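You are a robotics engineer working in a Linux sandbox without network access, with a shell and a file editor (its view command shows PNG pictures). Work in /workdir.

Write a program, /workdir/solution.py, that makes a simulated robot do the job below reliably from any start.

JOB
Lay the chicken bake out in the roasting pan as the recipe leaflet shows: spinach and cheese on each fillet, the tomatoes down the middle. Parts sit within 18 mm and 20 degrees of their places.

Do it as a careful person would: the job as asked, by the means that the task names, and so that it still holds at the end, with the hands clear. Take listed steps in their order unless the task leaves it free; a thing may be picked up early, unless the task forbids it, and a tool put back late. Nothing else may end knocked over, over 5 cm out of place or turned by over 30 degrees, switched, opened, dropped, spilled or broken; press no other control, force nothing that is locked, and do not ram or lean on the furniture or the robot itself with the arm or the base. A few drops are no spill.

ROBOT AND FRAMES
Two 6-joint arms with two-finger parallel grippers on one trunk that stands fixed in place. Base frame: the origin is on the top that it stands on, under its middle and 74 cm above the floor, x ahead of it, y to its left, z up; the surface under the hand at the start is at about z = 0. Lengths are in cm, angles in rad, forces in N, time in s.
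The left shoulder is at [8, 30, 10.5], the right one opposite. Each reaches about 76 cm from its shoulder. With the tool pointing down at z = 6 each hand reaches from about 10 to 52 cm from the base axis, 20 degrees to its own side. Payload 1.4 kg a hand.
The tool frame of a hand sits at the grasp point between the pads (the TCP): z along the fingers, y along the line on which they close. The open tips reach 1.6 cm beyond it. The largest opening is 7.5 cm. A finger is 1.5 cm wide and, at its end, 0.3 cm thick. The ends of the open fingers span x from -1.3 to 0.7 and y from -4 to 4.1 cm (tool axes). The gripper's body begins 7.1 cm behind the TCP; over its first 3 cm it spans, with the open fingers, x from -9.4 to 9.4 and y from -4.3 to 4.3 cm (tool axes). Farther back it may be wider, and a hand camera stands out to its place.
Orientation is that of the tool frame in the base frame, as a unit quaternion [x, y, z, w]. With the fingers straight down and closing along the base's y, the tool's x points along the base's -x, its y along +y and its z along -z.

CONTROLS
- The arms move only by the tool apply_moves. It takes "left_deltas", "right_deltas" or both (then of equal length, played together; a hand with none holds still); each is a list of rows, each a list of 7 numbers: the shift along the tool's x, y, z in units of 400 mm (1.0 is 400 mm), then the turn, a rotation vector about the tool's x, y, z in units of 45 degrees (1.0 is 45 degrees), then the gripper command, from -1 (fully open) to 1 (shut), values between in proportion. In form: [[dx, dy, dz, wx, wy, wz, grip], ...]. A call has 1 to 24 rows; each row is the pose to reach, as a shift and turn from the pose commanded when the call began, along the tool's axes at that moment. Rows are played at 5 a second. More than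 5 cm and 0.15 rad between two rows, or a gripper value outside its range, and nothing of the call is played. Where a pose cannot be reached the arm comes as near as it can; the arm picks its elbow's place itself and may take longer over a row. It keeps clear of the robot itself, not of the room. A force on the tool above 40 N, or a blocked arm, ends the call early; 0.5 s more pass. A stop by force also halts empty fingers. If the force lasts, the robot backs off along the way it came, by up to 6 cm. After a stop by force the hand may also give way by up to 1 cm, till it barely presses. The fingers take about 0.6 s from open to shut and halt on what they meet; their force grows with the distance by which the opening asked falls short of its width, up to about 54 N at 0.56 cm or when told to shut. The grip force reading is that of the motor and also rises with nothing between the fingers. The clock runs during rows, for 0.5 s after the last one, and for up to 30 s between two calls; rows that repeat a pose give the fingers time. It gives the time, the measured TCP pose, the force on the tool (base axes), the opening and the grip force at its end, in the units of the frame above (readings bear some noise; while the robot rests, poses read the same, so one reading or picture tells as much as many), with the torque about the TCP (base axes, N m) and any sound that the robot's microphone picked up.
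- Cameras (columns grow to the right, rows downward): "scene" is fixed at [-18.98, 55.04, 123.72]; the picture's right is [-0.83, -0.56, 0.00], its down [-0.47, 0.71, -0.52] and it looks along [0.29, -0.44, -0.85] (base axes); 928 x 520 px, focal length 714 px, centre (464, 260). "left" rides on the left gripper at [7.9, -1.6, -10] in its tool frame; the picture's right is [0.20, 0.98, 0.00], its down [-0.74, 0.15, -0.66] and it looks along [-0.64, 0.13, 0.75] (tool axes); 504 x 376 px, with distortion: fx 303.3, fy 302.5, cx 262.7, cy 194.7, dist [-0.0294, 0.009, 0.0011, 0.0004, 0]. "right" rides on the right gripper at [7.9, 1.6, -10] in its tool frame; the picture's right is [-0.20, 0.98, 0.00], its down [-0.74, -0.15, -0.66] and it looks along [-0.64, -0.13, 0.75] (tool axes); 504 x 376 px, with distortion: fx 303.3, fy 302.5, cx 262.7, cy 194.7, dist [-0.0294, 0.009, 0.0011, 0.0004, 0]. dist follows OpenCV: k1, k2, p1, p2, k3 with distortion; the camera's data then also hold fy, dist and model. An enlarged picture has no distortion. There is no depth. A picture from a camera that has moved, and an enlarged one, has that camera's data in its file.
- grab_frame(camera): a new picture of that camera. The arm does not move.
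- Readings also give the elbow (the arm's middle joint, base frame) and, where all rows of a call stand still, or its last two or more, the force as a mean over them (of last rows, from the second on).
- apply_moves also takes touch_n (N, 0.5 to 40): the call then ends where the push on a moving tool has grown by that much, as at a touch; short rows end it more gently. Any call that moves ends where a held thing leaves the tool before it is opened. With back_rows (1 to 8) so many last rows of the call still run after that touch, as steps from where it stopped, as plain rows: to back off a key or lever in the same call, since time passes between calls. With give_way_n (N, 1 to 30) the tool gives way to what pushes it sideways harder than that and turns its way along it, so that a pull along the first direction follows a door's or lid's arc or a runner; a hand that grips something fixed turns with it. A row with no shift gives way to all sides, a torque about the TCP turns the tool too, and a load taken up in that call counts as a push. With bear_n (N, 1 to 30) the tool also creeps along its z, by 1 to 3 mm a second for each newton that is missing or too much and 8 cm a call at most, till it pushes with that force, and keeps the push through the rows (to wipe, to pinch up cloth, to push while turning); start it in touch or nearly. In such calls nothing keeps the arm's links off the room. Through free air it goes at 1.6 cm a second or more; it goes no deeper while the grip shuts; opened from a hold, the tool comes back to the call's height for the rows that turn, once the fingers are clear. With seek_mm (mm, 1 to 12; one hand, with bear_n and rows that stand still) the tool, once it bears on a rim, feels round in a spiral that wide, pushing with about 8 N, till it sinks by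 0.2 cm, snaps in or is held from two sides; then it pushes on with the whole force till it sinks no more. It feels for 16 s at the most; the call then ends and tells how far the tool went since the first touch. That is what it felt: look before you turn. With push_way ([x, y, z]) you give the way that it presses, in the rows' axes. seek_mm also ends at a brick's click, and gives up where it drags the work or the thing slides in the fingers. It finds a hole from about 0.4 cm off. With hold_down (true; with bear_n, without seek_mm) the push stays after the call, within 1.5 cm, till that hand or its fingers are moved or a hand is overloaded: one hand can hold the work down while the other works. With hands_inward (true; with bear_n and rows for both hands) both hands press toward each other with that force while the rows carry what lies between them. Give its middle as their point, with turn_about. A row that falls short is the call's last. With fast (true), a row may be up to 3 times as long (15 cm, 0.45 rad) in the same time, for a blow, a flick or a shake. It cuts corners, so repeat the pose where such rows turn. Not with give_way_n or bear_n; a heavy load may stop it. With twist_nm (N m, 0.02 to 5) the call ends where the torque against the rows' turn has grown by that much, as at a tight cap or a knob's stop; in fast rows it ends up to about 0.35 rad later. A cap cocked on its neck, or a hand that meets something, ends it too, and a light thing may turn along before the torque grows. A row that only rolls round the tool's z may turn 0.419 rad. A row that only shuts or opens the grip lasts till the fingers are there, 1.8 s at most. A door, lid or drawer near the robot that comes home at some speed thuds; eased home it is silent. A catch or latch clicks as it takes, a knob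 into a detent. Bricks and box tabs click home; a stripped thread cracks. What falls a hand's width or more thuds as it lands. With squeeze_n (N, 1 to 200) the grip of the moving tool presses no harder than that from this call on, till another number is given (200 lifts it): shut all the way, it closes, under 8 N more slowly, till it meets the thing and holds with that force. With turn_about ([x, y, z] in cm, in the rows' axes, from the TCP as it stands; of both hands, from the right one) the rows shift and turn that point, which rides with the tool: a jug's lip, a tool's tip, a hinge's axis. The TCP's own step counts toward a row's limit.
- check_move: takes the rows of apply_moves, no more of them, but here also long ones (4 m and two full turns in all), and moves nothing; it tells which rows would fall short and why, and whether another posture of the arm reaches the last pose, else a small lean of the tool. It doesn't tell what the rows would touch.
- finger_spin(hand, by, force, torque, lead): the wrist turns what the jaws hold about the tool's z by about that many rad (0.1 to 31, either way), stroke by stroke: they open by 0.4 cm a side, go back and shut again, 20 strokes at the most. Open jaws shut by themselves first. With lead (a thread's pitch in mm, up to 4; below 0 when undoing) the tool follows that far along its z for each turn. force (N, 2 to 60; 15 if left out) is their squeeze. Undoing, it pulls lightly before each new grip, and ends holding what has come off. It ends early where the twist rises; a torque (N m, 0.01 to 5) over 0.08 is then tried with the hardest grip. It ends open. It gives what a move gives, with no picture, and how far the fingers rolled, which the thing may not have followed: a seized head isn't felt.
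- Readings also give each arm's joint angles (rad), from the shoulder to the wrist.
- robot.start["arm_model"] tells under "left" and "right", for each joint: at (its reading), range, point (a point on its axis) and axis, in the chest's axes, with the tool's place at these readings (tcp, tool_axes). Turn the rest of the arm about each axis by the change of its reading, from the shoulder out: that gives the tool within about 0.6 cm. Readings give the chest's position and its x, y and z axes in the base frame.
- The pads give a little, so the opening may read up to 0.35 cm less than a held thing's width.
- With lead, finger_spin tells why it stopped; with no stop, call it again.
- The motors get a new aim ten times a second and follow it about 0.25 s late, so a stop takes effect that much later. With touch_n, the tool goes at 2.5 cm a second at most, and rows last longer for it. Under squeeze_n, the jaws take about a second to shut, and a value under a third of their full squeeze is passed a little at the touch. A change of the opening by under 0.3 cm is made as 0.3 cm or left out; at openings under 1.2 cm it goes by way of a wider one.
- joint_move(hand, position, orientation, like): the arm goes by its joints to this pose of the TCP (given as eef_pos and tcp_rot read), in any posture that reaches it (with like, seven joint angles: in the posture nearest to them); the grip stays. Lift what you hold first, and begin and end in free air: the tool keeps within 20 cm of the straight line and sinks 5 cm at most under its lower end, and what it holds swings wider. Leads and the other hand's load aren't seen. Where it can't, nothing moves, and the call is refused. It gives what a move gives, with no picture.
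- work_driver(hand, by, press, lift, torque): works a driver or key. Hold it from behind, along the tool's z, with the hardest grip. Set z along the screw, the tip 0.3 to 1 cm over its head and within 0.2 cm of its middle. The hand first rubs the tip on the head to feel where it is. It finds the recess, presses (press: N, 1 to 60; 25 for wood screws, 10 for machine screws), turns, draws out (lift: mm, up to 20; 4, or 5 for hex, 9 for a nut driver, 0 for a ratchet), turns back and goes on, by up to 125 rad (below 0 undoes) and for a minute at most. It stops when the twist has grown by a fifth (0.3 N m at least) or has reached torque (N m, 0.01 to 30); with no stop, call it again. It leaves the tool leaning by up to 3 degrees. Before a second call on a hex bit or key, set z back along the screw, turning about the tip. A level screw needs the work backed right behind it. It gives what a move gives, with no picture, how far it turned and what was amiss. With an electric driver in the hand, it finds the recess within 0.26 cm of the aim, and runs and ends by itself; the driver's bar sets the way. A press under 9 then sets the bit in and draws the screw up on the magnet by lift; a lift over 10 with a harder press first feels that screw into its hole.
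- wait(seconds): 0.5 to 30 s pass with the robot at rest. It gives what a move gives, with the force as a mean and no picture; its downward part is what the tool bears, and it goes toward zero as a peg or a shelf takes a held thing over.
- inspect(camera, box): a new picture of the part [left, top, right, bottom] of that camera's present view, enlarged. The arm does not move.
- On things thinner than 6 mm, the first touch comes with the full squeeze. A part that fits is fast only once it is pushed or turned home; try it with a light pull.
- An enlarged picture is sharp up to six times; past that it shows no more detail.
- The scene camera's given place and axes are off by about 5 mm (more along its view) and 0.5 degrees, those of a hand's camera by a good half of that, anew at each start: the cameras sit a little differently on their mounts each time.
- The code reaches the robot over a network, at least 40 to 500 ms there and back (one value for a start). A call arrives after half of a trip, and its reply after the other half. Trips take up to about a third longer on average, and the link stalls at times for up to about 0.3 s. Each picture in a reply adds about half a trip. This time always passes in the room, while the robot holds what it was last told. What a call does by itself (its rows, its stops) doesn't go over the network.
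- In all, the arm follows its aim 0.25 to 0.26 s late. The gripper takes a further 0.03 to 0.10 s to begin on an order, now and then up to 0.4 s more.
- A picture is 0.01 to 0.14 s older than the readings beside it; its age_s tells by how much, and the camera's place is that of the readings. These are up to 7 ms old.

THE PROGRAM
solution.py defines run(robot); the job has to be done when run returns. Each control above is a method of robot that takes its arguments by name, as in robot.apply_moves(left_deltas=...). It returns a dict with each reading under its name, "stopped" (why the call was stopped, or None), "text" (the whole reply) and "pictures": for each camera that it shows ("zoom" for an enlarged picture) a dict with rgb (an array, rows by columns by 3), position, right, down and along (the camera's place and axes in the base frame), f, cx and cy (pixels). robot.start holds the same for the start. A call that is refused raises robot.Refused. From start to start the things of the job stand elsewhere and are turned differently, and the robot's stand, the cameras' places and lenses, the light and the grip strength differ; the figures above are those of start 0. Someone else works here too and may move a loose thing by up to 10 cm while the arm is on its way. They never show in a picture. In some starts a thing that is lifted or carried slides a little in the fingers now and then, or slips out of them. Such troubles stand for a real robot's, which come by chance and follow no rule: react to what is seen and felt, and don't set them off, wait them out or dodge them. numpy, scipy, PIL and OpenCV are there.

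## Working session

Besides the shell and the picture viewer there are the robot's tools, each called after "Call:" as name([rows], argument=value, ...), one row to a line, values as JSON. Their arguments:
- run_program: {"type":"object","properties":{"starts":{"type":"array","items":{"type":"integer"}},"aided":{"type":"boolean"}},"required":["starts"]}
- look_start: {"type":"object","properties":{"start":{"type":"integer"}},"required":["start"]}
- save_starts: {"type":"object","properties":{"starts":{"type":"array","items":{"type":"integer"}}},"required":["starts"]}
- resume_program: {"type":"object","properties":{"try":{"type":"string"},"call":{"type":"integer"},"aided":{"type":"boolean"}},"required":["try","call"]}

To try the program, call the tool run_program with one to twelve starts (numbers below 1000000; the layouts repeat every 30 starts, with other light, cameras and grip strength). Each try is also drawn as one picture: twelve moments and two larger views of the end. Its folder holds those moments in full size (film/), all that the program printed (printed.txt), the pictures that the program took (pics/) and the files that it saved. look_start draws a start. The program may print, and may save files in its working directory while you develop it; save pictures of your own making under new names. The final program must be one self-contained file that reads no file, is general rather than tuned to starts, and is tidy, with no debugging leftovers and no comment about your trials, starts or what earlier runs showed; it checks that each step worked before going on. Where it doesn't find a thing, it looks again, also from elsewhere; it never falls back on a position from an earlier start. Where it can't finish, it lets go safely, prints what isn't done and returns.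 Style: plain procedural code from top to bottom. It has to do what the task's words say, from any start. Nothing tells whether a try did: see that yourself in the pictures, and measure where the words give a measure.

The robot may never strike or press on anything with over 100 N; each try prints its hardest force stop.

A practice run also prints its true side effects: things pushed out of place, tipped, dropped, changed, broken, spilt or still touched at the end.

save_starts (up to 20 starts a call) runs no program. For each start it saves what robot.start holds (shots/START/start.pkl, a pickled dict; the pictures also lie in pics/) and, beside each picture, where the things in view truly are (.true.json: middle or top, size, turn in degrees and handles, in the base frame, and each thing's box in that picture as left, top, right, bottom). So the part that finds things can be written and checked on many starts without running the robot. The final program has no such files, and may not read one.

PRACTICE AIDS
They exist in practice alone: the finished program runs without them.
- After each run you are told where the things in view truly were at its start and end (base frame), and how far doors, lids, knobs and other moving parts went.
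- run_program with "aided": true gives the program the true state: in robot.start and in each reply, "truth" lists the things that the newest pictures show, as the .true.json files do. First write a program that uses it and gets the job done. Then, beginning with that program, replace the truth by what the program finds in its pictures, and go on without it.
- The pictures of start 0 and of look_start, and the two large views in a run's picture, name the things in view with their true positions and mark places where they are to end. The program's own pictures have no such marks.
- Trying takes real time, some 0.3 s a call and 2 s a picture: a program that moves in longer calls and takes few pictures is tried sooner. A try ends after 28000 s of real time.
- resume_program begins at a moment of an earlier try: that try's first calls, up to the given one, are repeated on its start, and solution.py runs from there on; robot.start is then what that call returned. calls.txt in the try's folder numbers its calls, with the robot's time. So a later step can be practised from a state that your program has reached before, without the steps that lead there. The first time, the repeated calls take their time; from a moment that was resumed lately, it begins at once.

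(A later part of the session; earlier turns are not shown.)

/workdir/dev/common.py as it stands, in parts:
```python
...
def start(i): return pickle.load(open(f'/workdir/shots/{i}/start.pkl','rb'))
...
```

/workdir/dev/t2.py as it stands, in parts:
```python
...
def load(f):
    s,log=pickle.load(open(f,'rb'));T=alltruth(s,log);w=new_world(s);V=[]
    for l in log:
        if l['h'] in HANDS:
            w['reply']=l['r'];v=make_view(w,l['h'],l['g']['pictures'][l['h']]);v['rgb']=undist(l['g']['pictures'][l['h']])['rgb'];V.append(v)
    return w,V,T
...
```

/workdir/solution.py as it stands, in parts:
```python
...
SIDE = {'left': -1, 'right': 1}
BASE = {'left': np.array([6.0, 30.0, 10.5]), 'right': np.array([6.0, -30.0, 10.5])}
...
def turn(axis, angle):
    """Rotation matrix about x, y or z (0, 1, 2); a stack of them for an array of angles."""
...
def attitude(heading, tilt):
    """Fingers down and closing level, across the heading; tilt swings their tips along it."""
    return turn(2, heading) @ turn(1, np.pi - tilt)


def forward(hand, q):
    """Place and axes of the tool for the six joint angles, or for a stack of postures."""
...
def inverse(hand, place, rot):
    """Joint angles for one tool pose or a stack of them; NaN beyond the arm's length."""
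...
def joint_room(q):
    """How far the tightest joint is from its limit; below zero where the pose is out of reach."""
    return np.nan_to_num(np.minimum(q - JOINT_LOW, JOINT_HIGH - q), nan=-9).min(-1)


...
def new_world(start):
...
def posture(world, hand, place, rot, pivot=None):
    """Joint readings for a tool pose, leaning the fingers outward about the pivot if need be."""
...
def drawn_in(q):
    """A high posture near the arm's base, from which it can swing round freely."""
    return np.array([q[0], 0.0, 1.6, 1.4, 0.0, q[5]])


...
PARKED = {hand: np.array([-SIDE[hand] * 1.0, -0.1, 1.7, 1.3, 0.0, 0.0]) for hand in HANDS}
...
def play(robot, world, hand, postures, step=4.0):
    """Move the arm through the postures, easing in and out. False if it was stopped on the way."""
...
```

View /workdir/dev/o.png

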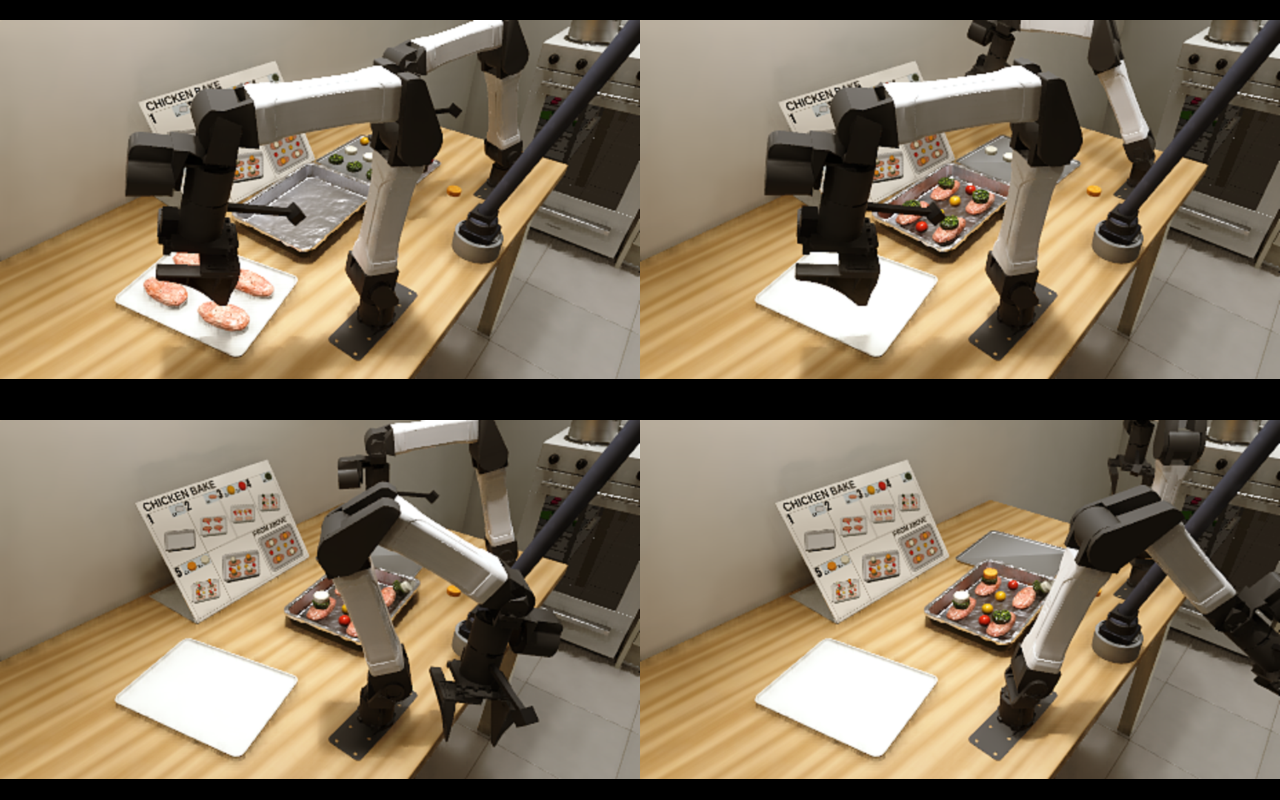

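```bash
cd /workdir && cat > dev/exp6.py <<'E'

def run(robot):
    import time,pickle
    world = new_world(robot.start)
    rng=np.random.default_rng(int(abs(robot.start['right_eef_pos'][0])*1000+abs(robot.start['left_eef_pos'][1])*100))
    play(robot, world, 'left', [PARKED['left']])
    play(robot, world, 'right', [posture(world,'right',np.array([30,-30,14.]),attitude(0,0))])
    out=[]
    def chk(hand,place,rot,gap,kind):
        q=inverse(hand,place,rot); ok=joint_room(q)>0.03
        if not ok.any(): return
        a=ok.argmax(); b=a+(np.r_[ok[a:],False]).argmin()
        if b-a<3: return
        place,rot,q=place[a:b],rot[a:b],q[a:b]
        origin, axes = forward(hand, world['aim'][hand])
        rows = np.c_[(place - origin) @ axes / 40, Rotation.from_matrix(axes.T @ rot).as_rotvec() / (np.pi / 4), np.full(len(place), 1-2*gap/7.5)]
        try: r=robot.check_move(**{hand+'_deltas':rows.tolist()})
        except robot.Refused as e: print(e); return
        out.append(dict(hand=hand,q=q,gap=gap,text=r['text'],kind=kind,other=dict(world['aim'])))
    t=time.time()
    while time.time()-t<420:
        R=attitude(rng.uniform(-2.3,2.3),np.radians(rng.uniform(-55,45)))@turn(0,rng.normal()*0.15)
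        z=rng.uniform(1.5,3) if rng.random()<.5 else rng.uniform(3,18)
        r=np.linspace(24,6.75,24); place=np.c_[6+r,np.full(24,-30),np.full(24,z)]
        chk('right',place,np.tile(R,(24,1,1)),7.5,'own')
    play(robot, world, 'right', [PARKED['right']])
    play(robot, world, 'left', [drawn_in(world['aim']['left']),posture(world,'left',np.array([28,-5,14.]),attitude(-1,0.2))])
    t=time.time()
    while time.time()-t<300:
        c=np.array([6,-30.]) if rng.random()<.5 else np.array([-1,0.])
        a=rng.uniform(-.2,1.4) if c[1] else rng.uniform(-1,1)
        R=attitude(-1.5+rng.uniform(-2.1,2.1),np.radians(rng.uniform(-55,55)))
        z=rng.uniform(1.5,3) if rng.random()<.5 else rng.uniform(3,16)
        r=np.linspace(24,6.75,24); place=np.c_[c[0]+r*np.cos(a),c[1]+r*np.sin(a),np.full(24,z)]
        chk('left',place,np.tile(R,(24,1,1)),7.5,'other' if c[1] else 'trunk')
    pickle.dump(out,open('chk.pkl','wb')); print(len(out))
E
cat src/[a-e]_*.py dev/exp6.py > solution.py
```

```text
(no output)
```

Call:
run_program(starts=[0,13])

```text
start 0: the program ran to its end; ended at 723 s after 2966 calls; force stops 0; side effects: none; picture: runs/014_start0/film.png
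truly, at the start (base frame, cm): foil-lined roasting pan middle [31.3, -7.6, 2.0], turned -87.0 degrees; raw chicken fillet middle [35.3, 30.3, 1.5], turned 7.0 degrees; spinach portion middle [42.3, -30.3, 1.2], turned -90.0 degrees; mozzarella round middle [42.4, -36.0, 1.2], turned -93.0 degrees; red cherry tomato middle [28.9, -44.7, 1.7], turned -90.0 degrees; raw chicken fillet middle [37.0, 21.5, 1.5], turned -165.0 degrees; spinach portion middle [35.6, -30.3, 1.2], turned -40.0 degrees; cheddar round middle [28.9, -37.7, 1.2], turned -90.0 degrees; yellow cherry tomato middle [44.6, -45.3, 1.7], turned -38.0 degrees; raw chicken fillet middle [21.9, 27.7, 1.5], turned 15.0 degrees; spinach portion middle [28.9, -30.3, 1.2], turned 10.0 degrees; yellow cherry tomato middle [33.4, -43.7, 1.7], turned 11.0 degrees; raw chicken fillet middle [23.7, 18.8, 1.5], turned -173.0 degrees; spinach portion middle [22.2, -30.3, 1.2], turned 60.0 degrees; mozzarella round middle [35.6, -37.7, 1.2], turned -90.0 degrees; steel tray middle [32.3, -37.5, 0.6], turned -90.0 degrees
truly, at the end (base frame, cm): foil-lined roasting pan middle [31.3, -7.6, 2.0], turned -87.0 degrees; raw chicken fillet middle [35.3, 30.3, 1.5], turned 7.0 degrees; mozzarella round middle [42.4, -36.0, 1.2], turned -93.0 degrees; red cherry tomato middle [28.9, -44.7, 1.7], turned -90.0 degrees; raw chicken fillet middle [37.0, 21.5, 1.5], turned -165.0 degrees; spinach portion middle [35.6, -30.3, 1.2], turned -40.0 degrees; cheddar round middle [28.9, -37.7, 1.2], turned -90.0 degrees; yellow cherry tomato middle [44.6, -45.3, 1.7], turned -38.0 degrees; raw chicken fillet middle [21.9, 27.7, 1.5], turned 15.0 degrees; spinach portion middle [28.9, -30.3, 1.2], turned 10.0 degrees; yellow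 cherry tomato middle [33.4, -43.7, 1.7], turned 11.0 degrees; raw chicken fillet middle [23.7, 18.8, 1.5], turned -173.0 degrees; spinach portion middle [22.2, -30.3, 1.2], turned 60.0 degrees; mozzarella round middle [35.6, -37.7, 1.2], turned -90.0 degrees; red cherry tomato middle [22.2, -44.7, 1.7], turned -90.0 degrees; steel tray middle [32.3, -37.5, 0.6], turned -90.0 degrees
2961

start 13: the program ran to its end; ended at 452 s after 4120 calls; force stops 0; side effects: none; picture: runs/014_start13/film.png
truly, at the start (base frame, cm): foil-lined roasting pan middle [31.6, -2.0, 2.0], turned -23.0 degrees; raw chicken fillet middle [39.2, 35.2, 1.5], turned 7.0 degrees; spinach portion middle [46.4, -26.0, 1.2], turned -92.0 degrees; mozzarella round middle [46.1, -33.4, 1.2], turned -92.0 degrees; red cherry tomato middle [35.2, -39.3, 1.7], turned -178.0 degrees; raw chicken fillet middle [40.9, 26.4, 1.5], turned -165.0 degrees; spinach portion middle [39.7, -25.8, 1.2], turned -42.0 degrees; cheddar round middle [32.8, -32.9, 1.2], turned -92.0 degrees; yellow cherry tomato middle [48.5, -40.5, 1.7], turned -26.0 degrees; raw chicken fillet middle [25.8, 32.5, 1.5], turned 15.0 degrees; spinach portion middle [33.0, -25.6, 1.2], turned 8.0 degrees; cheddar round middle [26.1, -32.7, 1.2], turned -92.0 degrees; yellow cherry tomato middle [40.2, -38.4, 1.7], turned -134.0 degrees; raw chicken fillet middle [27.6, 23.7, 1.5], turned -173.0 degrees; spinach portion middle [25.4, -26.4, 1.2], turned -61.0 degrees; mozzarella round middle [39.5, -33.2, 1.2], turned -92.0 degrees
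truly, at the end (base frame, cm): foil-lined roasting pan middle [31.6, -2.0, 2.0], turned -23.0 degrees; raw chicken fillet middle [39.2, 35.2, 1.5], turned 7.0 degrees; mozzarella round middle [46.1, -33.4, 1.2], turned -92.0 degrees; red cherry tomato middle [35.2, -39.3, 1.7], turned -178.0 degrees; raw chicken fillet middle [40.9, 26.4, 1.5], turned -165.0 degrees; spinach portion middle [39.7, -25.8, 1.2], turned -42.0 degrees; cheddar round middle [32.8, -32.9, 1.2], turned -92.0 degrees; yellow cherry tomato middle [48.5, -40.5, 1.7], turned -26.0 degrees; raw chicken fillet middle [25.8, 32.5, 1.5], turned 15.0 degrees; spinach portion middle [33.0, -25.6, 1.2], turned 8.0 degrees; cheddar round middle [26.1, -32.7, 1.2], turned -92.0 degrees; yellow cherry tomato middle [40.2, -38.4, 1.7], turned -134.0 degrees; raw chicken fillet middle [27.6, 23.7, 1.5], turned -173.0 degrees; spinach portion middle [25.4, -26.4, 1.2], turned -61.0 degrees; mozzarella round middle [39.5, -33.2, 1.2], turned -92.0 degrees; red cherry tomato middle [23.1, -42.8, 1.7], turned -162.0 degrees
4115
```

```bash
cd /workdir && cat > dev/c1.py <<'E'
import pickle,re,numpy as np,sys
from collections import Counter
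sys.path.insert(0,'/workdir')
D=[d for s in (0,13) for d in pickle.load(open(f'/workdir/runs/014_start{s}/chk.pkl','rb'))]
for d in D:
    m=re.search(r'row ([\d, ]+) \(row (\d+): ([^;]*); short by ([\d.]+) cm and ([\d.]+) rad',d['text'])
    d['bad']=[int(x)-1 for x in m.group(1).split(',')] if m else []
    d['why']=m.group(3) if m else d['text'][:60]; d['short']=(float(m.group(4)),float(m.group(5))) if m else None
if __name__=='__main__':
    for k,v in Counter((d['kind'],d['why'],min(d['bad'][0],1) if d['bad'] else None) for d in D).most_common(): print(k,v)
    print(Counter(d['short'] for d in D if d['bad'] and d['bad'][0]>0 and d['kind']=='own').most_common(20))
    for d in D[:8]: print(len(d['q']),d['text'])
E
python dev/c1.py
```

```text
('own', "the arm would meet the robot's body", 1) 3389
('trunk', "the arm would meet the robot's body", 1) 1377
('own', 'every row is in reach', None) 764
('other', "the arm would meet the robot's body", 1) 337
('trunk', 'every row is in reach', None) 323
('other', 'every row is in reach', None) 242
('other', 'the arm would meet the other arm', 1) 213
('trunk', "the arm would meet the robot's body", 0) 190
('trunk', 'joint 4 at its end (1 is at the shoulder)', 0) 97
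('other', "the arm would meet the robot's body", 0) 52
('other', 'joint 4 at its end (1 is at the shoulder)', 0) 39
('trunk', 'the arm would meet the other arm', 0) 29
('other', 'the arm would meet the other arm', 0) 13
('own', "the arm would meet the robot's body", 0) 8
('own', 'joint 4 at its end (1 is at the shoulder)', 0) 3
[((0.5, 0.0), 509), ((0.4, 0.0), 483), ((0.9, 0.0), 478), ((0.6, 0.0), 468), ((0.8, 0.0), 465), ((0.7, 0.0), 426), ((1.0, 0.0), 381), ((1.1, 0.0), 102), ((0.3, 0.0), 76), ((0.9, 0.017), 1)]
24 right hand would fall short: row 13, 14, 15, 16, 17, 18, 19, 20, 21, 22, 23, 24 (row 13: the arm would meet the robot's body; short by 0.8 cm and 0.0 rad; no clear posture reaches the last pose from here)
24 right hand would fall short: row 17, 18, 19, 20, 21, 22, 23, 24 (row 17: the arm would meet the robot's body; short by 0.8 cm and 0.0 rad; no clear posture reaches the last pose from here)
24 right hand would fall short: row 23, 24 (row 23: the arm would meet the robot's body; short by 0.6 cm and 0.0 rad; no clear posture reaches the last pose from here)
24 right hand would fall short: row 19, 20, 21, 22, 23, 24 (row 19: the arm would meet the robot's body; short by 0.4 cm and 0.0 rad; no clear posture reaches the last pose from here)
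24 right hand would fall short: row 23, 24 (row 23: the arm would meet the robot's body; short by 0.6 cm and 0.0 rad; no clear posture reaches the last pose from here)
16 right hand would fall short: row 16 (row 16: the arm would meet the robot's body; short by 0.7 cm and 0.0 rad; no clear posture reaches the last pose from here; it does with the tool turned by [0.07, 0.175, 0.192] rad about the base axes)
24 right hand would fall short: row 17, 18, 19, 20, 21, 22, 23, 24 (row 17: the arm would meet the robot's body; short by 1.0 cm and 0.0 rad; no clear posture reaches the last pose from here)
7 every row is in reach
```

```bash
cd /workdir && cat > dev/c2.py <<'E'
from c1 import D
import numpy as np,pickle,solution as S
from solution import *
from scipy.optimize import least_squares
np.set_printoptions(precision=2,suppress=True,linewidth=200)
B={}
for d in D:
    if d['bad'] and d['bad'][0]>0 and 'meet' in d['why'] and d['short'][1]<0.01:
        h=d['hand'];k=d['bad'][0];p,R=forward(h,d['q'][k-1:k+1]);u=(p[0]-p[1])/np.linalg.norm(p[0]-p[1])
        pl=p[1]+u*d['short'][0];q=inverse(h,pl,R[1])
        B.setdefault(d['kind'],[]).append((q,pl,R[1],d['why']))
B={k:[np.array(x) for x in zip(*v)] for k,v in B.items()}
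pickle.dump(B,open('/workdir/dev/bound.pkl','wb'))
import matplotlib; matplotlib.use('Agg'); import matplotlib.pyplot as plt
q,p,R,_=B['own']
head=np.arctan2(-R[:,0,1],R[:,1,1]); tilt=np.arctan2(np.cos(head)*R[:,0,2]+np.sin(head)*R[:,1,2],-R[:,2,2]); side=R[:,2,1]
m=(p[:,2]<3)&(abs(side)<0.12)
fig,ax=plt.subplots(1,2,figsize=(15,6))
s=ax[0].scatter(np.degrees(head[m]),np.degrees(tilt[m]),c=p[m,0]-6,cmap='turbo',vmin=7,vmax=19,s=40);plt.colorbar(s)
free=[forward('right',d['q'][-1]) for d in D if d['kind']=='own' and not d['bad']]
p2=np.array([a for a,b in free]);R2=np.array([b for a,b in free]);h2=np.arctan2(-R2[:,0,1],R2[:,1,1]); t2=np.arctan2(np.cos(h2)*R2[:,0,2]+np.sin(h2)*R2[:,1,2],-R2[:,2,2]);m2=(p2[:,2]<3)&(abs(R2[:,2,1])<.12)
ax[0].scatter(np.degrees(h2[m2]),np.degrees(t2[m2]),c=p2[m2,0]-6,cmap='turbo',vmin=7,vmax=19,s=40,marker='x')
m=(p[:,2]>6)&(p[:,2]<11)&(abs(side)<0.2)
s=ax[1].scatter(np.degrees(head[m]),np.degrees(tilt[m]),c=p[m,0]-6,cmap='turbo',vmin=7,vmax=19,s=40);plt.colorbar(s)
plt.tight_layout();plt.savefig('/workdir/dev/o.png',dpi=80)
E
cd dev && python c2.py
```

```text
Traceback (most recent call last):
  File "/workdir/dev/c2.py", line 14, in <module>
    import matplotlib; matplotlib.use('Agg'); import matplotlib.pyplot as plt
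    ^^^^^^^^^^^^^^^^^
ModuleNotFoundError: No module named 'matplotlib'
```

View /workdir/dev/o.png

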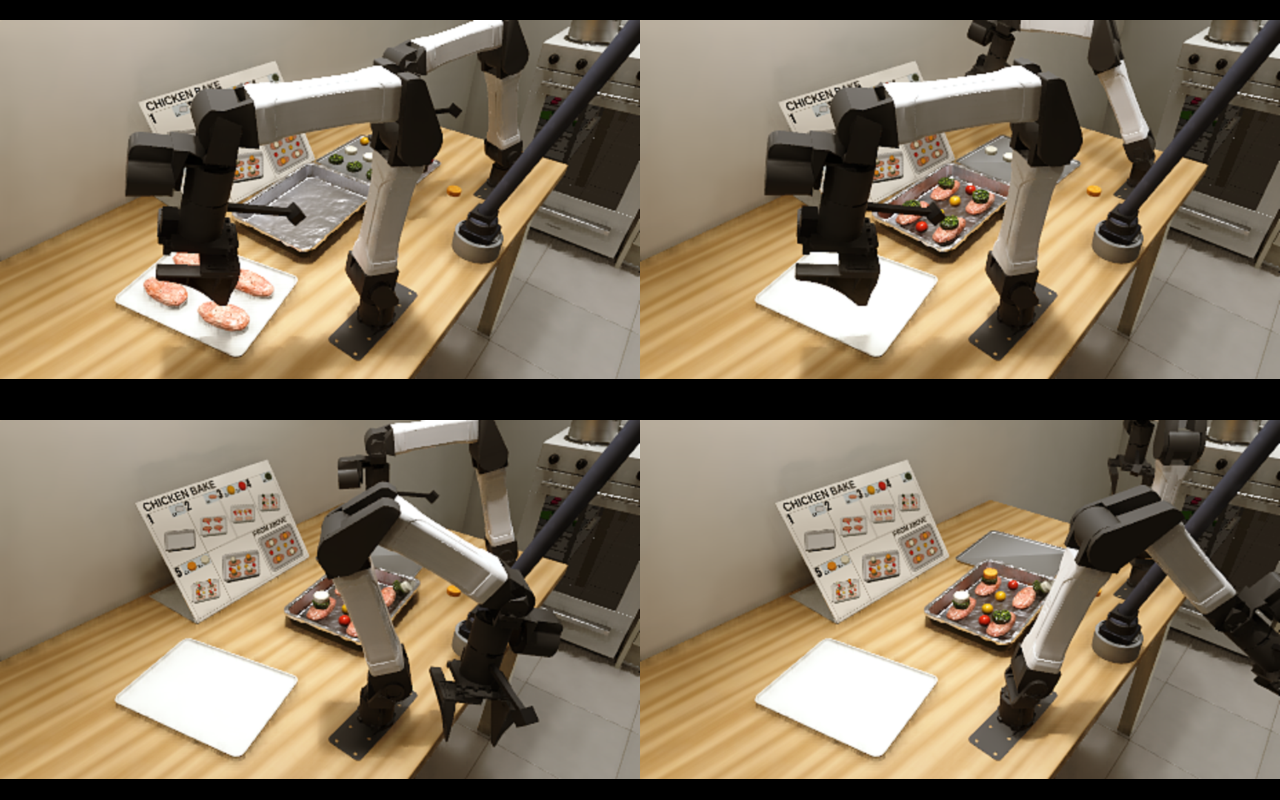

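```bash
cd /workdir/dev && sed -i '/^import matplotlib/,$d' c2.py && cat >> c2.py <<'E'
rows=[]
for d in D:
    if d['kind']!='own' or (d['bad'] and d['bad'][0]==0): continue
    if d['bad']: p,R=forward('right',d['q'][d['bad'][0]]); r=p[0]-6+d['short'][0]
    else: p,R=forward('right',d['q'][-1]); r=-(p[0]-6)
    head=np.arctan2(-R[0,1],R[1,1]); tilt=np.arctan2(np.cos(head)*R[0,2]+np.sin(head)*R[1,2],-R[2,2])
    rows.append((np.degrees(head),np.degrees(tilt),R[2,1],p[2],r))
rows=np.array(rows)
for lo,hi in ((1,3),(7,11)):
    print('z',lo,hi,'    heading ->',*['%5d'%h for h in range(-130,131,15)])
    for t in range(-50,41,10):
        o=[]
        for h in range(-130,131,15):
            m=(abs(rows[:,0]-h)<7.5)&(abs(rows[:,1]-t)<5)&(abs(rows[:,2])<.2)&(rows[:,3]>lo)&(rows[:,3]<hi)
            o.append('%4.1f%s'%(np.median(abs(rows[m,4])),'j' if np.median(rows[m,4])<0 else ' ') if m.any() else '  -  ')
        print('tilt %3d            '%t,*o)
E
python c2.py
```

```text
z 1 3     heading ->  -130  -115  -100   -85   -70   -55   -40   -25   -10     5    20    35    50    65    80    95   110   125
tilt -50             14.1  13.1  11.6  10.1   8.8   7.8   6.8j  6.8j  6.8j  6.8j  7.3   7.6   8.4   9.1   9.9  11.6  12.7  14.1 
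tilt -40             14.4  13.6  11.8  10.4   8.4   8.0   6.8j  7.5   8.4   8.4   8.8   9.6  10.9   9.4  10.0  11.8  13.6  14.8 
tilt -30             15.4  14.3  12.6  11.0   9.3   8.0   7.1   7.7   9.5  10.1  11.1  10.6  11.2   9.2  11.1  12.2  14.3  15.8 
tilt -20             15.6  14.2  13.2  11.9  10.7   8.4   7.7   9.2  11.7  12.6  12.5  11.9  11.2  10.1  11.6  12.3  14.2  15.8 
tilt -10             15.8  14.6  13.2  13.0  11.7   9.9   8.1  10.0  13.3  14.5  14.7  13.4  11.0  11.5  11.9  12.7  13.6  15.9 
tilt   0             14.6  14.4  13.1  13.1  12.6  11.4   9.5  12.6  14.9  16.4  16.0  14.2  12.4  12.3  12.9  13.1  13.8  16.4 
tilt  10             15.2  14.5  13.4  12.9  13.4  11.9  10.7  12.5  17.2  18.8  18.2  16.1  12.4  12.6  13.2  12.7  14.5  14.5 
tilt  20               -   14.2  13.5  13.1  13.3  13.1  12.0  14.6  18.1  20.2  19.4  16.5  12.7  13.3  13.0  13.5  14.3    -  
tilt  30               -     -   14.6j 12.5  13.4  13.4  13.1  15.2  18.1  20.5  20.2  15.9  13.0  13.2  13.5  13.4j   -     -  
tilt  40               -     -     -   16.5j 13.2  13.3  14.5  17.8  18.4  20.3  19.3  17.9  14.3  13.0  14.3j 21.0j   -     -  
z 7 11     heading ->  -130  -115  -100   -85   -70   -55   -40   -25   -10     5    20    35    50    65    80    95   110   125
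tilt -50             16.2  14.4  12.8  15.0j 10.4   9.1   8.6    -    7.9    -    8.3   9.3    -   11.8j 11.0  11.9  13.4  15.4 
tilt -40             16.0  14.8  12.0j 11.1  15.8j  9.6   9.2    -    7.7   8.2   8.2   8.7   9.9  10.0  11.2  12.0  13.4  16.2 
tilt -30             16.0  13.6    -   11.8  10.7   9.4   9.2  10.8j  7.5   9.1   9.3   9.3  12.0j 10.3  11.0  12.2  13.4  16.6 
tilt -20             16.8  13.9  11.2  11.8  11.1  10.3   9.5   7.9   7.3j  9.5   9.3   9.7   9.6  10.7  10.9  11.7  12.5  14.4 
tilt -10             16.9  14.2  11.8  12.3  12.1    -    9.3   7.8   9.5  10.7   8.5   9.6  10.2  10.8  10.9  12.2  13.7  15.1 
tilt   0             12.8  13.6  12.2  12.2  11.2  10.8   9.6   8.0   9.0  13.0  11.5  11.3  10.6  11.0  11.0  11.5    -   13.1 
tilt  10               -   13.0  12.0  12.7  11.4  11.1   8.8   7.9   8.3  14.1  14.8   9.5  10.4  11.8  12.9  11.8  12.3    -  
tilt  20               -   15.8j 13.4j 12.5    -   11.2  11.4   8.2  16.0  17.5  16.4  10.2  11.2  12.6  12.4  12.1j 14.3j   -  
tilt  30               -     -   12.8j 13.9j 12.8  12.4  10.5  10.3  16.9  20.7  16.8  13.5  11.1  13.0  12.9j 15.4j   -     -  
tilt  40               -     -     -   17.6j 13.6j 12.5  11.7    -   19.8  22.0  20.9  17.4  12.9  13.8  12.8j 19.1j   -     -  
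```

```bash
cd /workdir/dev && cat > c3.py <<'E'
import numpy as np,pickle,sys
sys.path.insert(0,'/workdir')
from solution import *
from scipy.optimize import least_squares
np.set_printoptions(precision=2,suppress=True,linewidth=200)
B=pickle.load(open('bound.pkl','rb'))
SINGLE=np.array([[8.8,1.8,-11,2.3],[9.5,2,-12.5,1.5],[4,1,-12,1],[-4.4,0,-13,3.3],[-4.4,0,-19,3.3]])
PAIR=np.array([[0,4,1,.7],[-.8,4.4,-1.8,1.5],[-1.5,4.8,-4.8,2],[-8,3.5,-7.3,1.8],[-.5,3,-8,1.8],[-5,5,-5.5,1.5]])
# own body capsules in yaw frame: column; shoulder; upper arm
BODYP=np.array([0,3.3,  2,10.5,1.5,3.2,  0,2.8,1.0,  -1,2.5,5,5,  0,3.3])
def unpack(x): return x[:SINGLE.size].reshape(-1,4),x[SINGLE.size:SINGLE.size+PAIR.size].reshape(-1,4),x[SINGLE.size+PAIR.size:]
def seg(P,a,b):
    d=b-a;t=np.clip(((P-a)*d).sum(-1)/((d*d).sum(-1)+1e-9),0,1);return np.linalg.norm(P-a-t[...,None]*d,axis=-1)
def armd(P,q0,q1,base,b):
    L=np.einsum('nkj,nji->nki',P-base*[1,1,0],turn(2,q0)); 
    col=seg(L,np.array([b[0],0,-5]),np.array([b[0],0,8.]))-b[1]
    sh=seg(L,np.array([b[2],-b[4],b[3]]),np.array([b[2],b[4],b[3]]))-b[5]
    u=np.stack([np.sin(q1),0*q1,np.cos(q1)],-1)[:,None];f=np.stack([np.cos(q1),0*q1,-np.sin(q1)],-1)[:,None]
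    L2=L.copy();L2[...,1]=np.maximum(abs(L[...,1])-b[8],0)
    a=np.array([2,0,10.5])+b[6]*f
    return np.stack([col,sh,seg(L2,a,a+26*u)-b[7]],-1)
def dist(x,kind,q,p,R):
    s,pr,b=unpack(x);hand='right' if kind=='own' else 'left'
    balls=np.vstack([s*[1,SIDE[hand],1,1],pr,pr*[1,-1,1,1]])
    P=p[:,None]+np.einsum('nij,kj->nki',R,balls[:,:3])
    if kind=='own': d=armd(P,q[:,0],q[:,1],BASE['right'],b)
    elif kind=='other': d=armd(P,np.full(len(q),PARKED['right'][0]),np.full(len(q),PARKED['right'][1]),BASE['right'],b)
    else:
        r=np.hypot(P[...,0]-b[9],P[...,1]); d=np.stack([r-b[10],np.hypot(np.maximum(r-b[11],0),np.maximum(P[...,2]-b[12],0))],-1)
    return d-balls[None,:,3:]
x0=np.r_[SINGLE.ravel(),PAIR.ravel(),BODYP]
def res(x,kinds=('own','other','trunk')): return np.concatenate([dist(x,k,*B[k][:3]).min((1,2)) for k in kinds]+[(x-x0)*1.0])
if __name__=='__main__':
    r=least_squares(res,x0,loss='soft_l1',f_scale=.3,max_nfev=40);x=r.x;np.save('c3.npy',x)
    for a in unpack(x): print(a)
    for k in B:
        d=dist(x,k,*B[k][:3]);m=d.min((1,2));print(k,np.percentile(m,[0,1,5,25,50,75,95,99,100]))
        w=d.reshape(len(d),-1).argmin(1)
        for u in np.unique(w): print('   ball',u//d.shape[2],'body',u%d.shape[2],(w==u).sum(),np.percentile(m[w==u],[2,50,98]))
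E
time python c3.py
```

```text
[[  8.83   2.01 -11.05   2.11]
 [  9.22   1.71 -12.09   0.95]
 [  4.16   0.35 -12.6    1.89]
 [ -4.45  -0.08 -13.18   4.04]
 [ -4.11   0.57 -19.23   2.72]]
[[-0.38  3.7   0.51  1.79]
 [-0.13  4.24 -2.51  1.82]
 [-0.35  5.45 -6.15  1.88]
 [-7.89  4.58 -7.53  2.4 ]
 [-0.56  3.04 -7.98  1.78]
 [-5.28  3.46 -6.07  3.94]]
[-3.26  6.41  0.93  9.96  0.01  5.15  0.06  2.77  1.18 -0.9   0.64  5.3   6.12  0.    3.3 ]
own [-1.72 -0.75 -0.49 -0.19 -0.02  0.19  0.76  1.4   3.31]
   ball 0 body 0 1 [0.45 0.45 0.45]
   ball 0 body 1 455 [-0.58 -0.04  1.07]
   ball 0 body 2 641 [-0.63 -0.03  0.96]
   ball 2 body 1 65 [-1.34  0.05  2.06]
   ball 3 body 1 15 [-0.41 -0.07  1.26]
   ball 4 body 1 1 [0.65 0.65 0.65]
   ball 5 body 0 13 [-0.38 -0.05  0.54]
   ball 5 body 1 56 [-0.71 -0.11  0.43]
   ball 6 body 1 75 [-0.43  0.06  0.45]
   ball 7 body 0 5 [-0.16  0.34  0.99]
   ball 7 body 1 554 [-0.63  0.01  1.18]
   ball 8 body 1 33 [-0.99  0.08  0.77]
   ball 10 body 0 3 [0.09 0.3  0.35]
   ball 10 body 1 215 [-0.55 -0.03  1.3 ]
   ball 11 body 0 74 [-0.25  0.22  1.12]
   ball 11 body 1 71 [-0.57 -0.05  0.41]
   ball 12 body 1 99 [-0.55 -0.02  0.57]
   ball 13 body 0 13 [-0.43 -0.21  0.49]
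   ball 13 body 1 717 [-0.42 -0.    0.81]
   ball 13 body 2 1 [0.46 0.46 0.46]
   ball 14 body 1 35 [-1.48 -0.25  0.81]
   ball 15 body 1 11 [-0.2   0.08  0.57]
   ball 16 body 0 12 [-0.09  0.29  0.97]
   ball 16 body 1 223 [-0.48 -0.09  1.02]
trunk [-2.18 -1.65 -1.09 -0.36  0.    0.34  1.93 10.38 14.86]
   ball 0 body 0 121 [-1.75  0.14  2.03]
   ball 0 body 1 106 [-1.71 -0.09 10.65]
   ball 2 body 0 9 [-0.49 -0.33  1.35]
   ball 2 body 1 3 [-1.19 -0.92 -0.55]
   ball 3 body 0 16 [-1.34 -0.41  1.54]
   ball 3 body 1 15 [-1.02  0.71  2.26]
   ball 4 body 0 23 [-1.37 -0.05  2.27]
   ball 5 body 1 75 [-0.91  0.09  0.71]
   ball 6 body 1 37 [-0.59  0.07  0.32]
   ball 7 body 0 3 [0.07 0.15 0.24]
   ball 7 body 1 11 [-1.02 -0.13  7.65]
   ball 8 body 0 33 [-1.45  0.2   2.45]
   ball 8 body 1 29 [-0.71  0.55  4.31]
   ball 10 body 0 14 [-1.42  0.12  1.96]
   ball 10 body 1 47 [-0.58  0.07  9.16]
   ball 11 body 1 213 [-1.29 -0.01 12.24]
   ball 12 body 1 122 [-0.65 -0.01  0.74]
   ball 13 body 0 38 [-1.27 -0.08  2.22]
   ball 13 body 1 83 [-0.99 -0.19  7.02]
   ball 14 body 0 61 [-1.98 -0.19  1.56]
   ball 14 body 1 87 [-1.7  -0.07  3.02]
   ball 15 body 0 4 [-0.91 -0.44 -0.09]
   ball 16 body 0 52 [-1.54 -0.14  1.36]
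   ball 16 body 1 168 [-1.05  0.09  9.71]
other [-5.11 -3.65 -2.14 -0.9  -0.1   0.65  1.78  8.36  9.61]
   ball 0 body 0 43 [-3.13  0.24  2.29]
   ball 0 body 1 1 [-0.62 -0.62 -0.62]
   ball 0 body 2 1 [-0.22 -0.22 -0.22]
   ball 3 body 0 1 [2.18 2.18 2.18]
   ball 5 body 0 7 [-3.98 -1.37 -0.28]
   ball 5 body 1 1 [-0.78 -0.78 -0.78]
   ball 7 body 0 2 [0.82 0.9  0.97]
   ball 8 body 0 72 [-3.12  0.29  2.14]
   ball 8 body 2 1 [-0.39 -0.39 -0.39]
   ball 10 body 0 63 [-3.85 -0.14  6.74]
   ball 10 body 2 1 [-0.26 -0.26 -0.26]
   ball 11 body 0 60 [-3.75 -0.5   4.74]
   ball 11 body 1 3 [-0.2  -0.08  0.24]
   ball 12 body 0 5 [-1.17  0.36  1.26]
   ball 13 body 0 82 [-2.07 -0.09  1.6 ]
   ball 13 body 1 4 [-0.13 -0.01  0.94]
   ball 13 body 2 2 [-0.47  1.53  3.54]
   ball 14 body 0 22 [-2.24 -0.74  4.84]
   ball 14 body 2 4 [0.1  0.2  0.28]
   ball 16 body 0 140 [-1.81 -0.06  8.62]
   ball 16 body 1 19 [-0.49  0.02  1.14]
   ball 16 body 2 14 [-1.19 -0.39  0.96]
real	0m48.848s
user	0m49.451s
sys	0m3.317s
```

```bash
cd /workdir && f(){ grep -v "None \['stops so far[^]]*\]$" runs/012_start$1/trace.txt; }; f 9 | cut -c1-230 | grep -v '^  put\|^  pick True\|lower True\|pick False' | sed -n '1,48p'
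```

```text
SURVEY call 107 n 16 pan 35.1 24.2 -0.0 -89 (18/0); fille 37.2 52.1 -0.0 -90 (6/0); toppi 37.1 -7.5 -0.1 -90 (17/0); fille 44.0 47.6 0.4 -177 (5/0); fille 30.5 47.6 0.4 176 (5/0); fille 44.0 56.5 0.4 -5 (4/0); fille 31.9 57.6 0.4 
LEG call 107 t 162.9 fillet [44.01 47.57  0.37  3.2 ] -> [40.53 30.79  0.4  -1.56] left tilt 0 rise 0.3 ('fillet', (-6.5, 5.5))
LEG call 135 t 231.3 fillet [31.98 57.65  0.42  2.15] -> [29.7  17.66  0.4  -1.56] left tilt 0 rise 0.3 ('fillet', (6.5, -5.5))
LEG call 163 t 284.4 fillet [30.52 47.64  0.41  3.07] -> [40.69 17.78  0.4  -1.56] left tilt 0 rise 0.3 ('fillet', (6.5, 5.5))
LEG call 188 t 330.9 fillet [44.1  56.56  0.39 -0.09] -> [29.55 30.65  0.4  -1.56] left tilt 5 rise 0.3 ('fillet', (-6.5, -5.5))
LEG call 214 t 378.1 red tomato [  9.72 -17.16   0.07  -0.  ] -> [35.   34.11  0.4  -1.56] left tilt 10 rise 0.3 ('red tomato', (-9.9, 0))
  lower False calls 3 miss [1.12 2.01 2.85] aim dz -2.42 force [0.5, -7.4, 1.6] gap 5.3 q [-1.55  0.99  0.72  1.19 -0.04  0.15]
  LOOK call 231 gone [] new [] stale True []
SURVEY call 342 n 16 pan 35.0 24.2 -0.0 -89 (13/0); fille 37.1 52.1 -0.1 -90 (8/0); toppi 37.0 -7.6 -0.1 -90 (13/0); red t 33.7 -14.9 0.4 (11/0); yello 40.4 -14.9 0.4 (11/0); yello 45.8 -18.1 0.4 (7/0); spina 47.1 -0.3 0.4 (8/0); 
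LEG call 342 t 577.9 red tomato [  9.67 -17.22   0.04   0.  ] -> [34.91 34.12  0.4  -1.56] left tilt 10 rise 0.3 ('red tomato', (-9.9, 0))
  lower False calls 6 miss [1.41 2.59 1.07] aim dz -0.30 force [-1.6, 5.3, 0.4] gap 5.3 q [-1.64  1.16  0.41  1.17 -0.03  0.05]
  LOOK call 362 gone [] new [] stale True []
SURVEY call 471 n 16 pan 35.1 24.3 -0.0 -89 (4/0); fille 37.0 -6.0 -0.0 -90 (13/0); red t 33.7 -14.8 0.4 (9/0); yello 40.4 -14.8 0.4 (7/0); yello 45.8 -18.1 0.4 (8/0); spina 47.1 -0.3 0.4 (5/0); spina 40.4 -0.3 0.3 (7/0); spina 33
LEG call 471 t 775.7 red tomato [  9.66 -17.18   0.02  -0.  ] -> [34.89 34.22  0.4  -1.55] left tilt 10 rise 0.3 ('red tomato', (-9.9, 0))
  !! call 473 apply_moves stopped in row 10 (left hand): the force on the tool passed its limit at 54 N (the readings are from after the stop); the commanded pose is now the measured one ['stops so far: 1, the hardest at 54 N', 's
LEG call 476 t 801.8 red tomato [  9.66 -17.18   0.02  -0.  ] -> [34.89 34.22  0.4  -1.55] left tilt 10 rise 0.3 ('red tomato', (-9.9, 0))
  lower False calls 2 miss [1.35 1.7  3.  ] aim dz -2.58 force [-0.2, 5.6, -1.6] gap 5.3 q [-1.54  0.97  0.75  1.18 -0.01  0.19]
  LOOK call 494 gone [] new [] stale True []
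SURVEY call 602 n 16 pan 34.3 18.8 -0.0 -97 (18/0); fille 36.6 -8.6 0.0 -91 (10/0); red t 33.2 -16.1 0.4 (8/0); yello 39.9 -16.2 0.4 (10/0); yello 45.2 -19.5 0.4 (6/0); spina 46.9 -1.8 0.3 (8/0); spina 40.2 -1.7 0.3 (10/0); spina 
LEG call 602 t 999.2 red tomato [  9.6  -17.38   0.05   0.  ] -> [35.51 28.66  0.4  -1.7 ] left tilt 10 rise 0.3 ('red tomato', (-9.9, 0))
  lower False calls 6 miss [1.6  2.5  1.06] aim dz -0.44 force [-0.2, 5.7, -1.0] gap 5.3 q [-1.64  1.15  0.42  1.18  0.03  0.2 ]
  LOOK call 622 gone [] new [] stale True []
SURVEY call 736 n 16 pan 34.3 18.8 -0.0 -97 (18/0); fille 36.6 -7.8 0.0 -91 (15/0); red t 33.2 -16.1 0.4 (9/0); yello 39.9 -16.2 0.4 (10/0); yello 45.3 -19.5 0.4 (8/0); spina 46.9 -1.8 0.3 (15/0); spina 40.2 -1.7 0.3 (14/0); spina
LEG call 736 t 1222.1 red tomato [  9.67 -17.4    0.02  -0.  ] -> [35.54 28.62  0.4  -1.7 ] left tilt 10 rise 0.3 ('red tomato', (-9.9, 0))
  lower False calls 7 miss [28.11  8.51  4.58] aim dz -7.04 force [-2.4, 2.3, -0.8] gap 5.3 q [-2.27  0.9   0.98  1.1   0.12  0.48]
  LOOK call 760 gone [] new [] stale True []
SURVEY call 868 n 15 fille 35.6 -9.7 0.3 -90 (15/0); red t 33.0 -16.1 0.4 (15/0); yello 45.0 -19.5 0.4 (14/0); spina 47.2 -3.6 0.3 (0/0); spina 39.9 -1.9 0.3 (14/0); spina 33.3 -1.8 0.3 (14/0); spina 25.4 -2.1 0.5 (2/0); mozza 46.
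SURVEY call 976 n 16 red t 32.8 -15.8 0.5 (11/0); yello 45.0 -19.5 0.4 (0/0); spina 39.7 -1.5 0.3 (6/0); spina 33.3 -1.8 0.3 (0/0); spina 25.0 -1.8 0.5 (10/0); mozza 46.2 -11.6 0.3 (0/0); mozza 39.6 -8.9 0.3 (5/0); chedd 33.1 -8.9
LEG call 976 t 1518.9 fillet [29.57 26.38  0.44 -1.67] -> [ 27.54 -13.16   0.4   -0.03] left tilt -5 rise 0.3 ('fillet', (-6.5, -5.5))
  !! call 977 apply_moves None ['the left forearm leant on something, up to 6 N', 'stops so far: 1, the hardest at 54 N']
  !! call 978 wait None ['the left forearm leant on something, up to 9 N', 'stops so far: 1, the hardest at 54 N']
  !! call 979 wait None ['the left forearm leant on something, up to 9 N', 'stops so far: 1, the hardest at 54 N']
  !! call 981 apply_moves None ['the right forearm leant on something, up to 8 N', 'stops so far: 1, the hardest at 54 N']
  !! call 982 wait None ['the left forearm leant on something, up to 5 N', 'stops so far: 1, the hardest at 54 N']
  !! call 984 apply_moves None ['the left forearm leant on something, up to 15 N', 'stops so far: 1, the hardest at 54 N']
  !! call 985 apply_moves None ['the left forearm leant on something, up to 11 N', 'stops so far: 1, the hardest at 54 N']
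  !! call 986 wait None ['the left forearm leant on something, up to 8 N', 'stops so far: 1, the hardest at 54 N']
  !! call 988 apply_moves None ['the left forearm leant on something, up to 8 N', 'stops so far: 1, the hardest at 54 N']
  !! call 992 apply_moves None ['the left forearm leant on something, up to 7 N', 'stops so far: 1, the hardest at 54 N']
  !! call 993 apply_moves None ['the left forearm leant on something, up to 5 N', 'stops so far: 1, the hardest at 54 N']
  !! call 994 apply_moves None ['the left forearm leant on something, up to 6 N', 'stops so far: 1, the hardest at 54 N']
  !! call 995 wait None ['the left forearm leant on something, up to 6 N', 'stops so far: 1, the hardest at 54 N']
  !! call 996 wait None ['the left forearm leant on something, up to 6 N', 'stops so far: 1, the hardest at 54 N']
  !! call 997 apply_moves None ['the left forearm leant on something, up to 7 N', 'stops so far: 1, the hardest at 54 N']
  !! call 998 wait None ['the left forearm leant on something, up to 6 N', 'stops so far: 1, the hardest at 54 N']
  lower False calls 11 miss [-20.8  -42.62  22.04] aim dz -2.81 force [0.7, -1.7, 3.7] gap 7.2 q [ 2.5  -1.54  3.05 -0.61  1.53 -2.06]
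  !! call 999 apply_moves None ['the right forearm leant on something, up to 5 N', 'stops so far: 1, the hardest at 54 N']
  !! call 1000 apply_moves None ['the right forearm leant on something, up to 5 N', 'stops so far: 1, the hardest at 54 N']
```

```bash
cd /workdir/dev && cat > c4.py <<'E'
from c3 import *
x=np.load('c3.npy')
for k in ('trunk','other'):
    q,p,R,why=B[k];m=dist(x,k,q,p,R).min((1,2))
    for i in np.where(m>3)[0][:14]: print(k,q[i],p[i],round(m[i],1),why[i][-12:])
    print((m>3).sum())
E
python c4.py
```

```text
trunk [-1.25 -0.37  2.61  0.29  0.08  0.11] [13.22  5.52  2.47] 3.7 robot's body
trunk [-1.02 -0.78  2.98  0.01  0.13  0.1 ] [16.74  9.23  1.83] 8.1 robot's body
trunk [-0.56 -0.37  2.55  1.13  0.56  1.87] [14.43 18.45  2.35] 14.0 robot's body
trunk [-0.48 -0.88  2.41  1.22  0.69  0.99] [13.44 17.45 12.58] 14.2 robot's body
trunk [-1.9  -0.2   2.25  1.21 -0.63  1.37] [12.65  8.35 12.4 ] 3.0 robot's body
trunk [-0.9  -0.54  2.78  0.19  0.2   0.23] [18.73 10.08  1.56] 9.8 robot's body
trunk [-1.44 -0.4   2.56  1.03 -0.63 -1.66] [14.07 16.23  2.79] 4.4 robot's body
trunk [-0.33 -0.88  2.66  0.99  0.87  1.09] [14.8  16.23  7.86] 12.8 robot's body
trunk [-1.15 -0.52  2.74  0.2   0.34  0.36] [12.4   6.16  2.73] 4.1 robot's body
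trunk [-0.83 -0.44  2.56  0.99 -0.08 -1.2 ] [13.35 17.85  2.28] 8.5 robot's body
trunk [-0.97 -0.73  2.75  0.46  0.38  0.44] [13.9  10.54  4.17] 7.7 robot's body
trunk [-0.48 -0.86  2.39  1.37  0.8   1.24] [10.74 17.35 13.06] 13.8 robot's body
trunk [-1.67 -0.02  2.6   0.74 -0.69  1.31] [18.27 13.1   2.44] 3.8 robot's body
trunk [-1.62  0.11  2.36  0.94 -0.84  1.22] [20.26 10.01  6.88] 4.2 robot's body
50
other [-1.61  0.4   1.84  0.8  -0.37  1.82] [14.39 -8.58  2.98] 7.1 robot's body
other [-1.5   0.66  0.96  1.1  -0.87 -1.05] [ 19.67 -18.68  15.83] 4.1 he other arm
other [-1.44  0.72  0.9   0.83 -0.68 -0.65] [ 21.58 -23.86  15.84] 3.6 he other arm
other [-1.6   0.35  1.67  1.12 -0.06  1.7 ] [10.26 -6.63  6.4 ] 8.2 robot's body
other [-1.38  0.23  2.14  0.12 -0.35 -0.43] [17.53 -8.89  1.53] 9.0 robot's body
other [-1.4   0.27  2.05  0.19 -0.29 -0.38] [ 16.5  -10.67   2.29] 7.1 robot's body
other [-1.47  0.28  2.15 -0.11 -0.08 -0.08] [ 11.5  -14.18   1.83] 3.5 robot's body
other [-1.47  0.22  2.08  0.21 -0.21 -0.27] [ 12.38 -10.25   2.74] 5.9 robot's body
other [-1.43  0.29  1.93  0.56 -0.16 -0.39] [12.04 -6.93  1.7 ] 7.1 robot's body
other [-1.49  0.08  2.28  0.1  -0.16 -0.2 ] [10.97 -7.03  2.23] 9.0 robot's body
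other [-1.41  0.42  1.75  0.65 -0.13 -0.38] [12.85 -9.52  1.56] 5.0 robot's body
other [-1.49  0.14  2.17 -0.07 -0.34 -0.26] [ 13.81 -13.12   6.62] 5.3 robot's body
other [-1.59  0.49  1.78  0.81 -0.38  1.75] [15.24 -9.54  1.62] 5.7 robot's body
other [-1.56 -0.04  2.02  0.43 -0.5  -0.49] [12.38 -8.27 12.94] 9.6 robot's body
17
```

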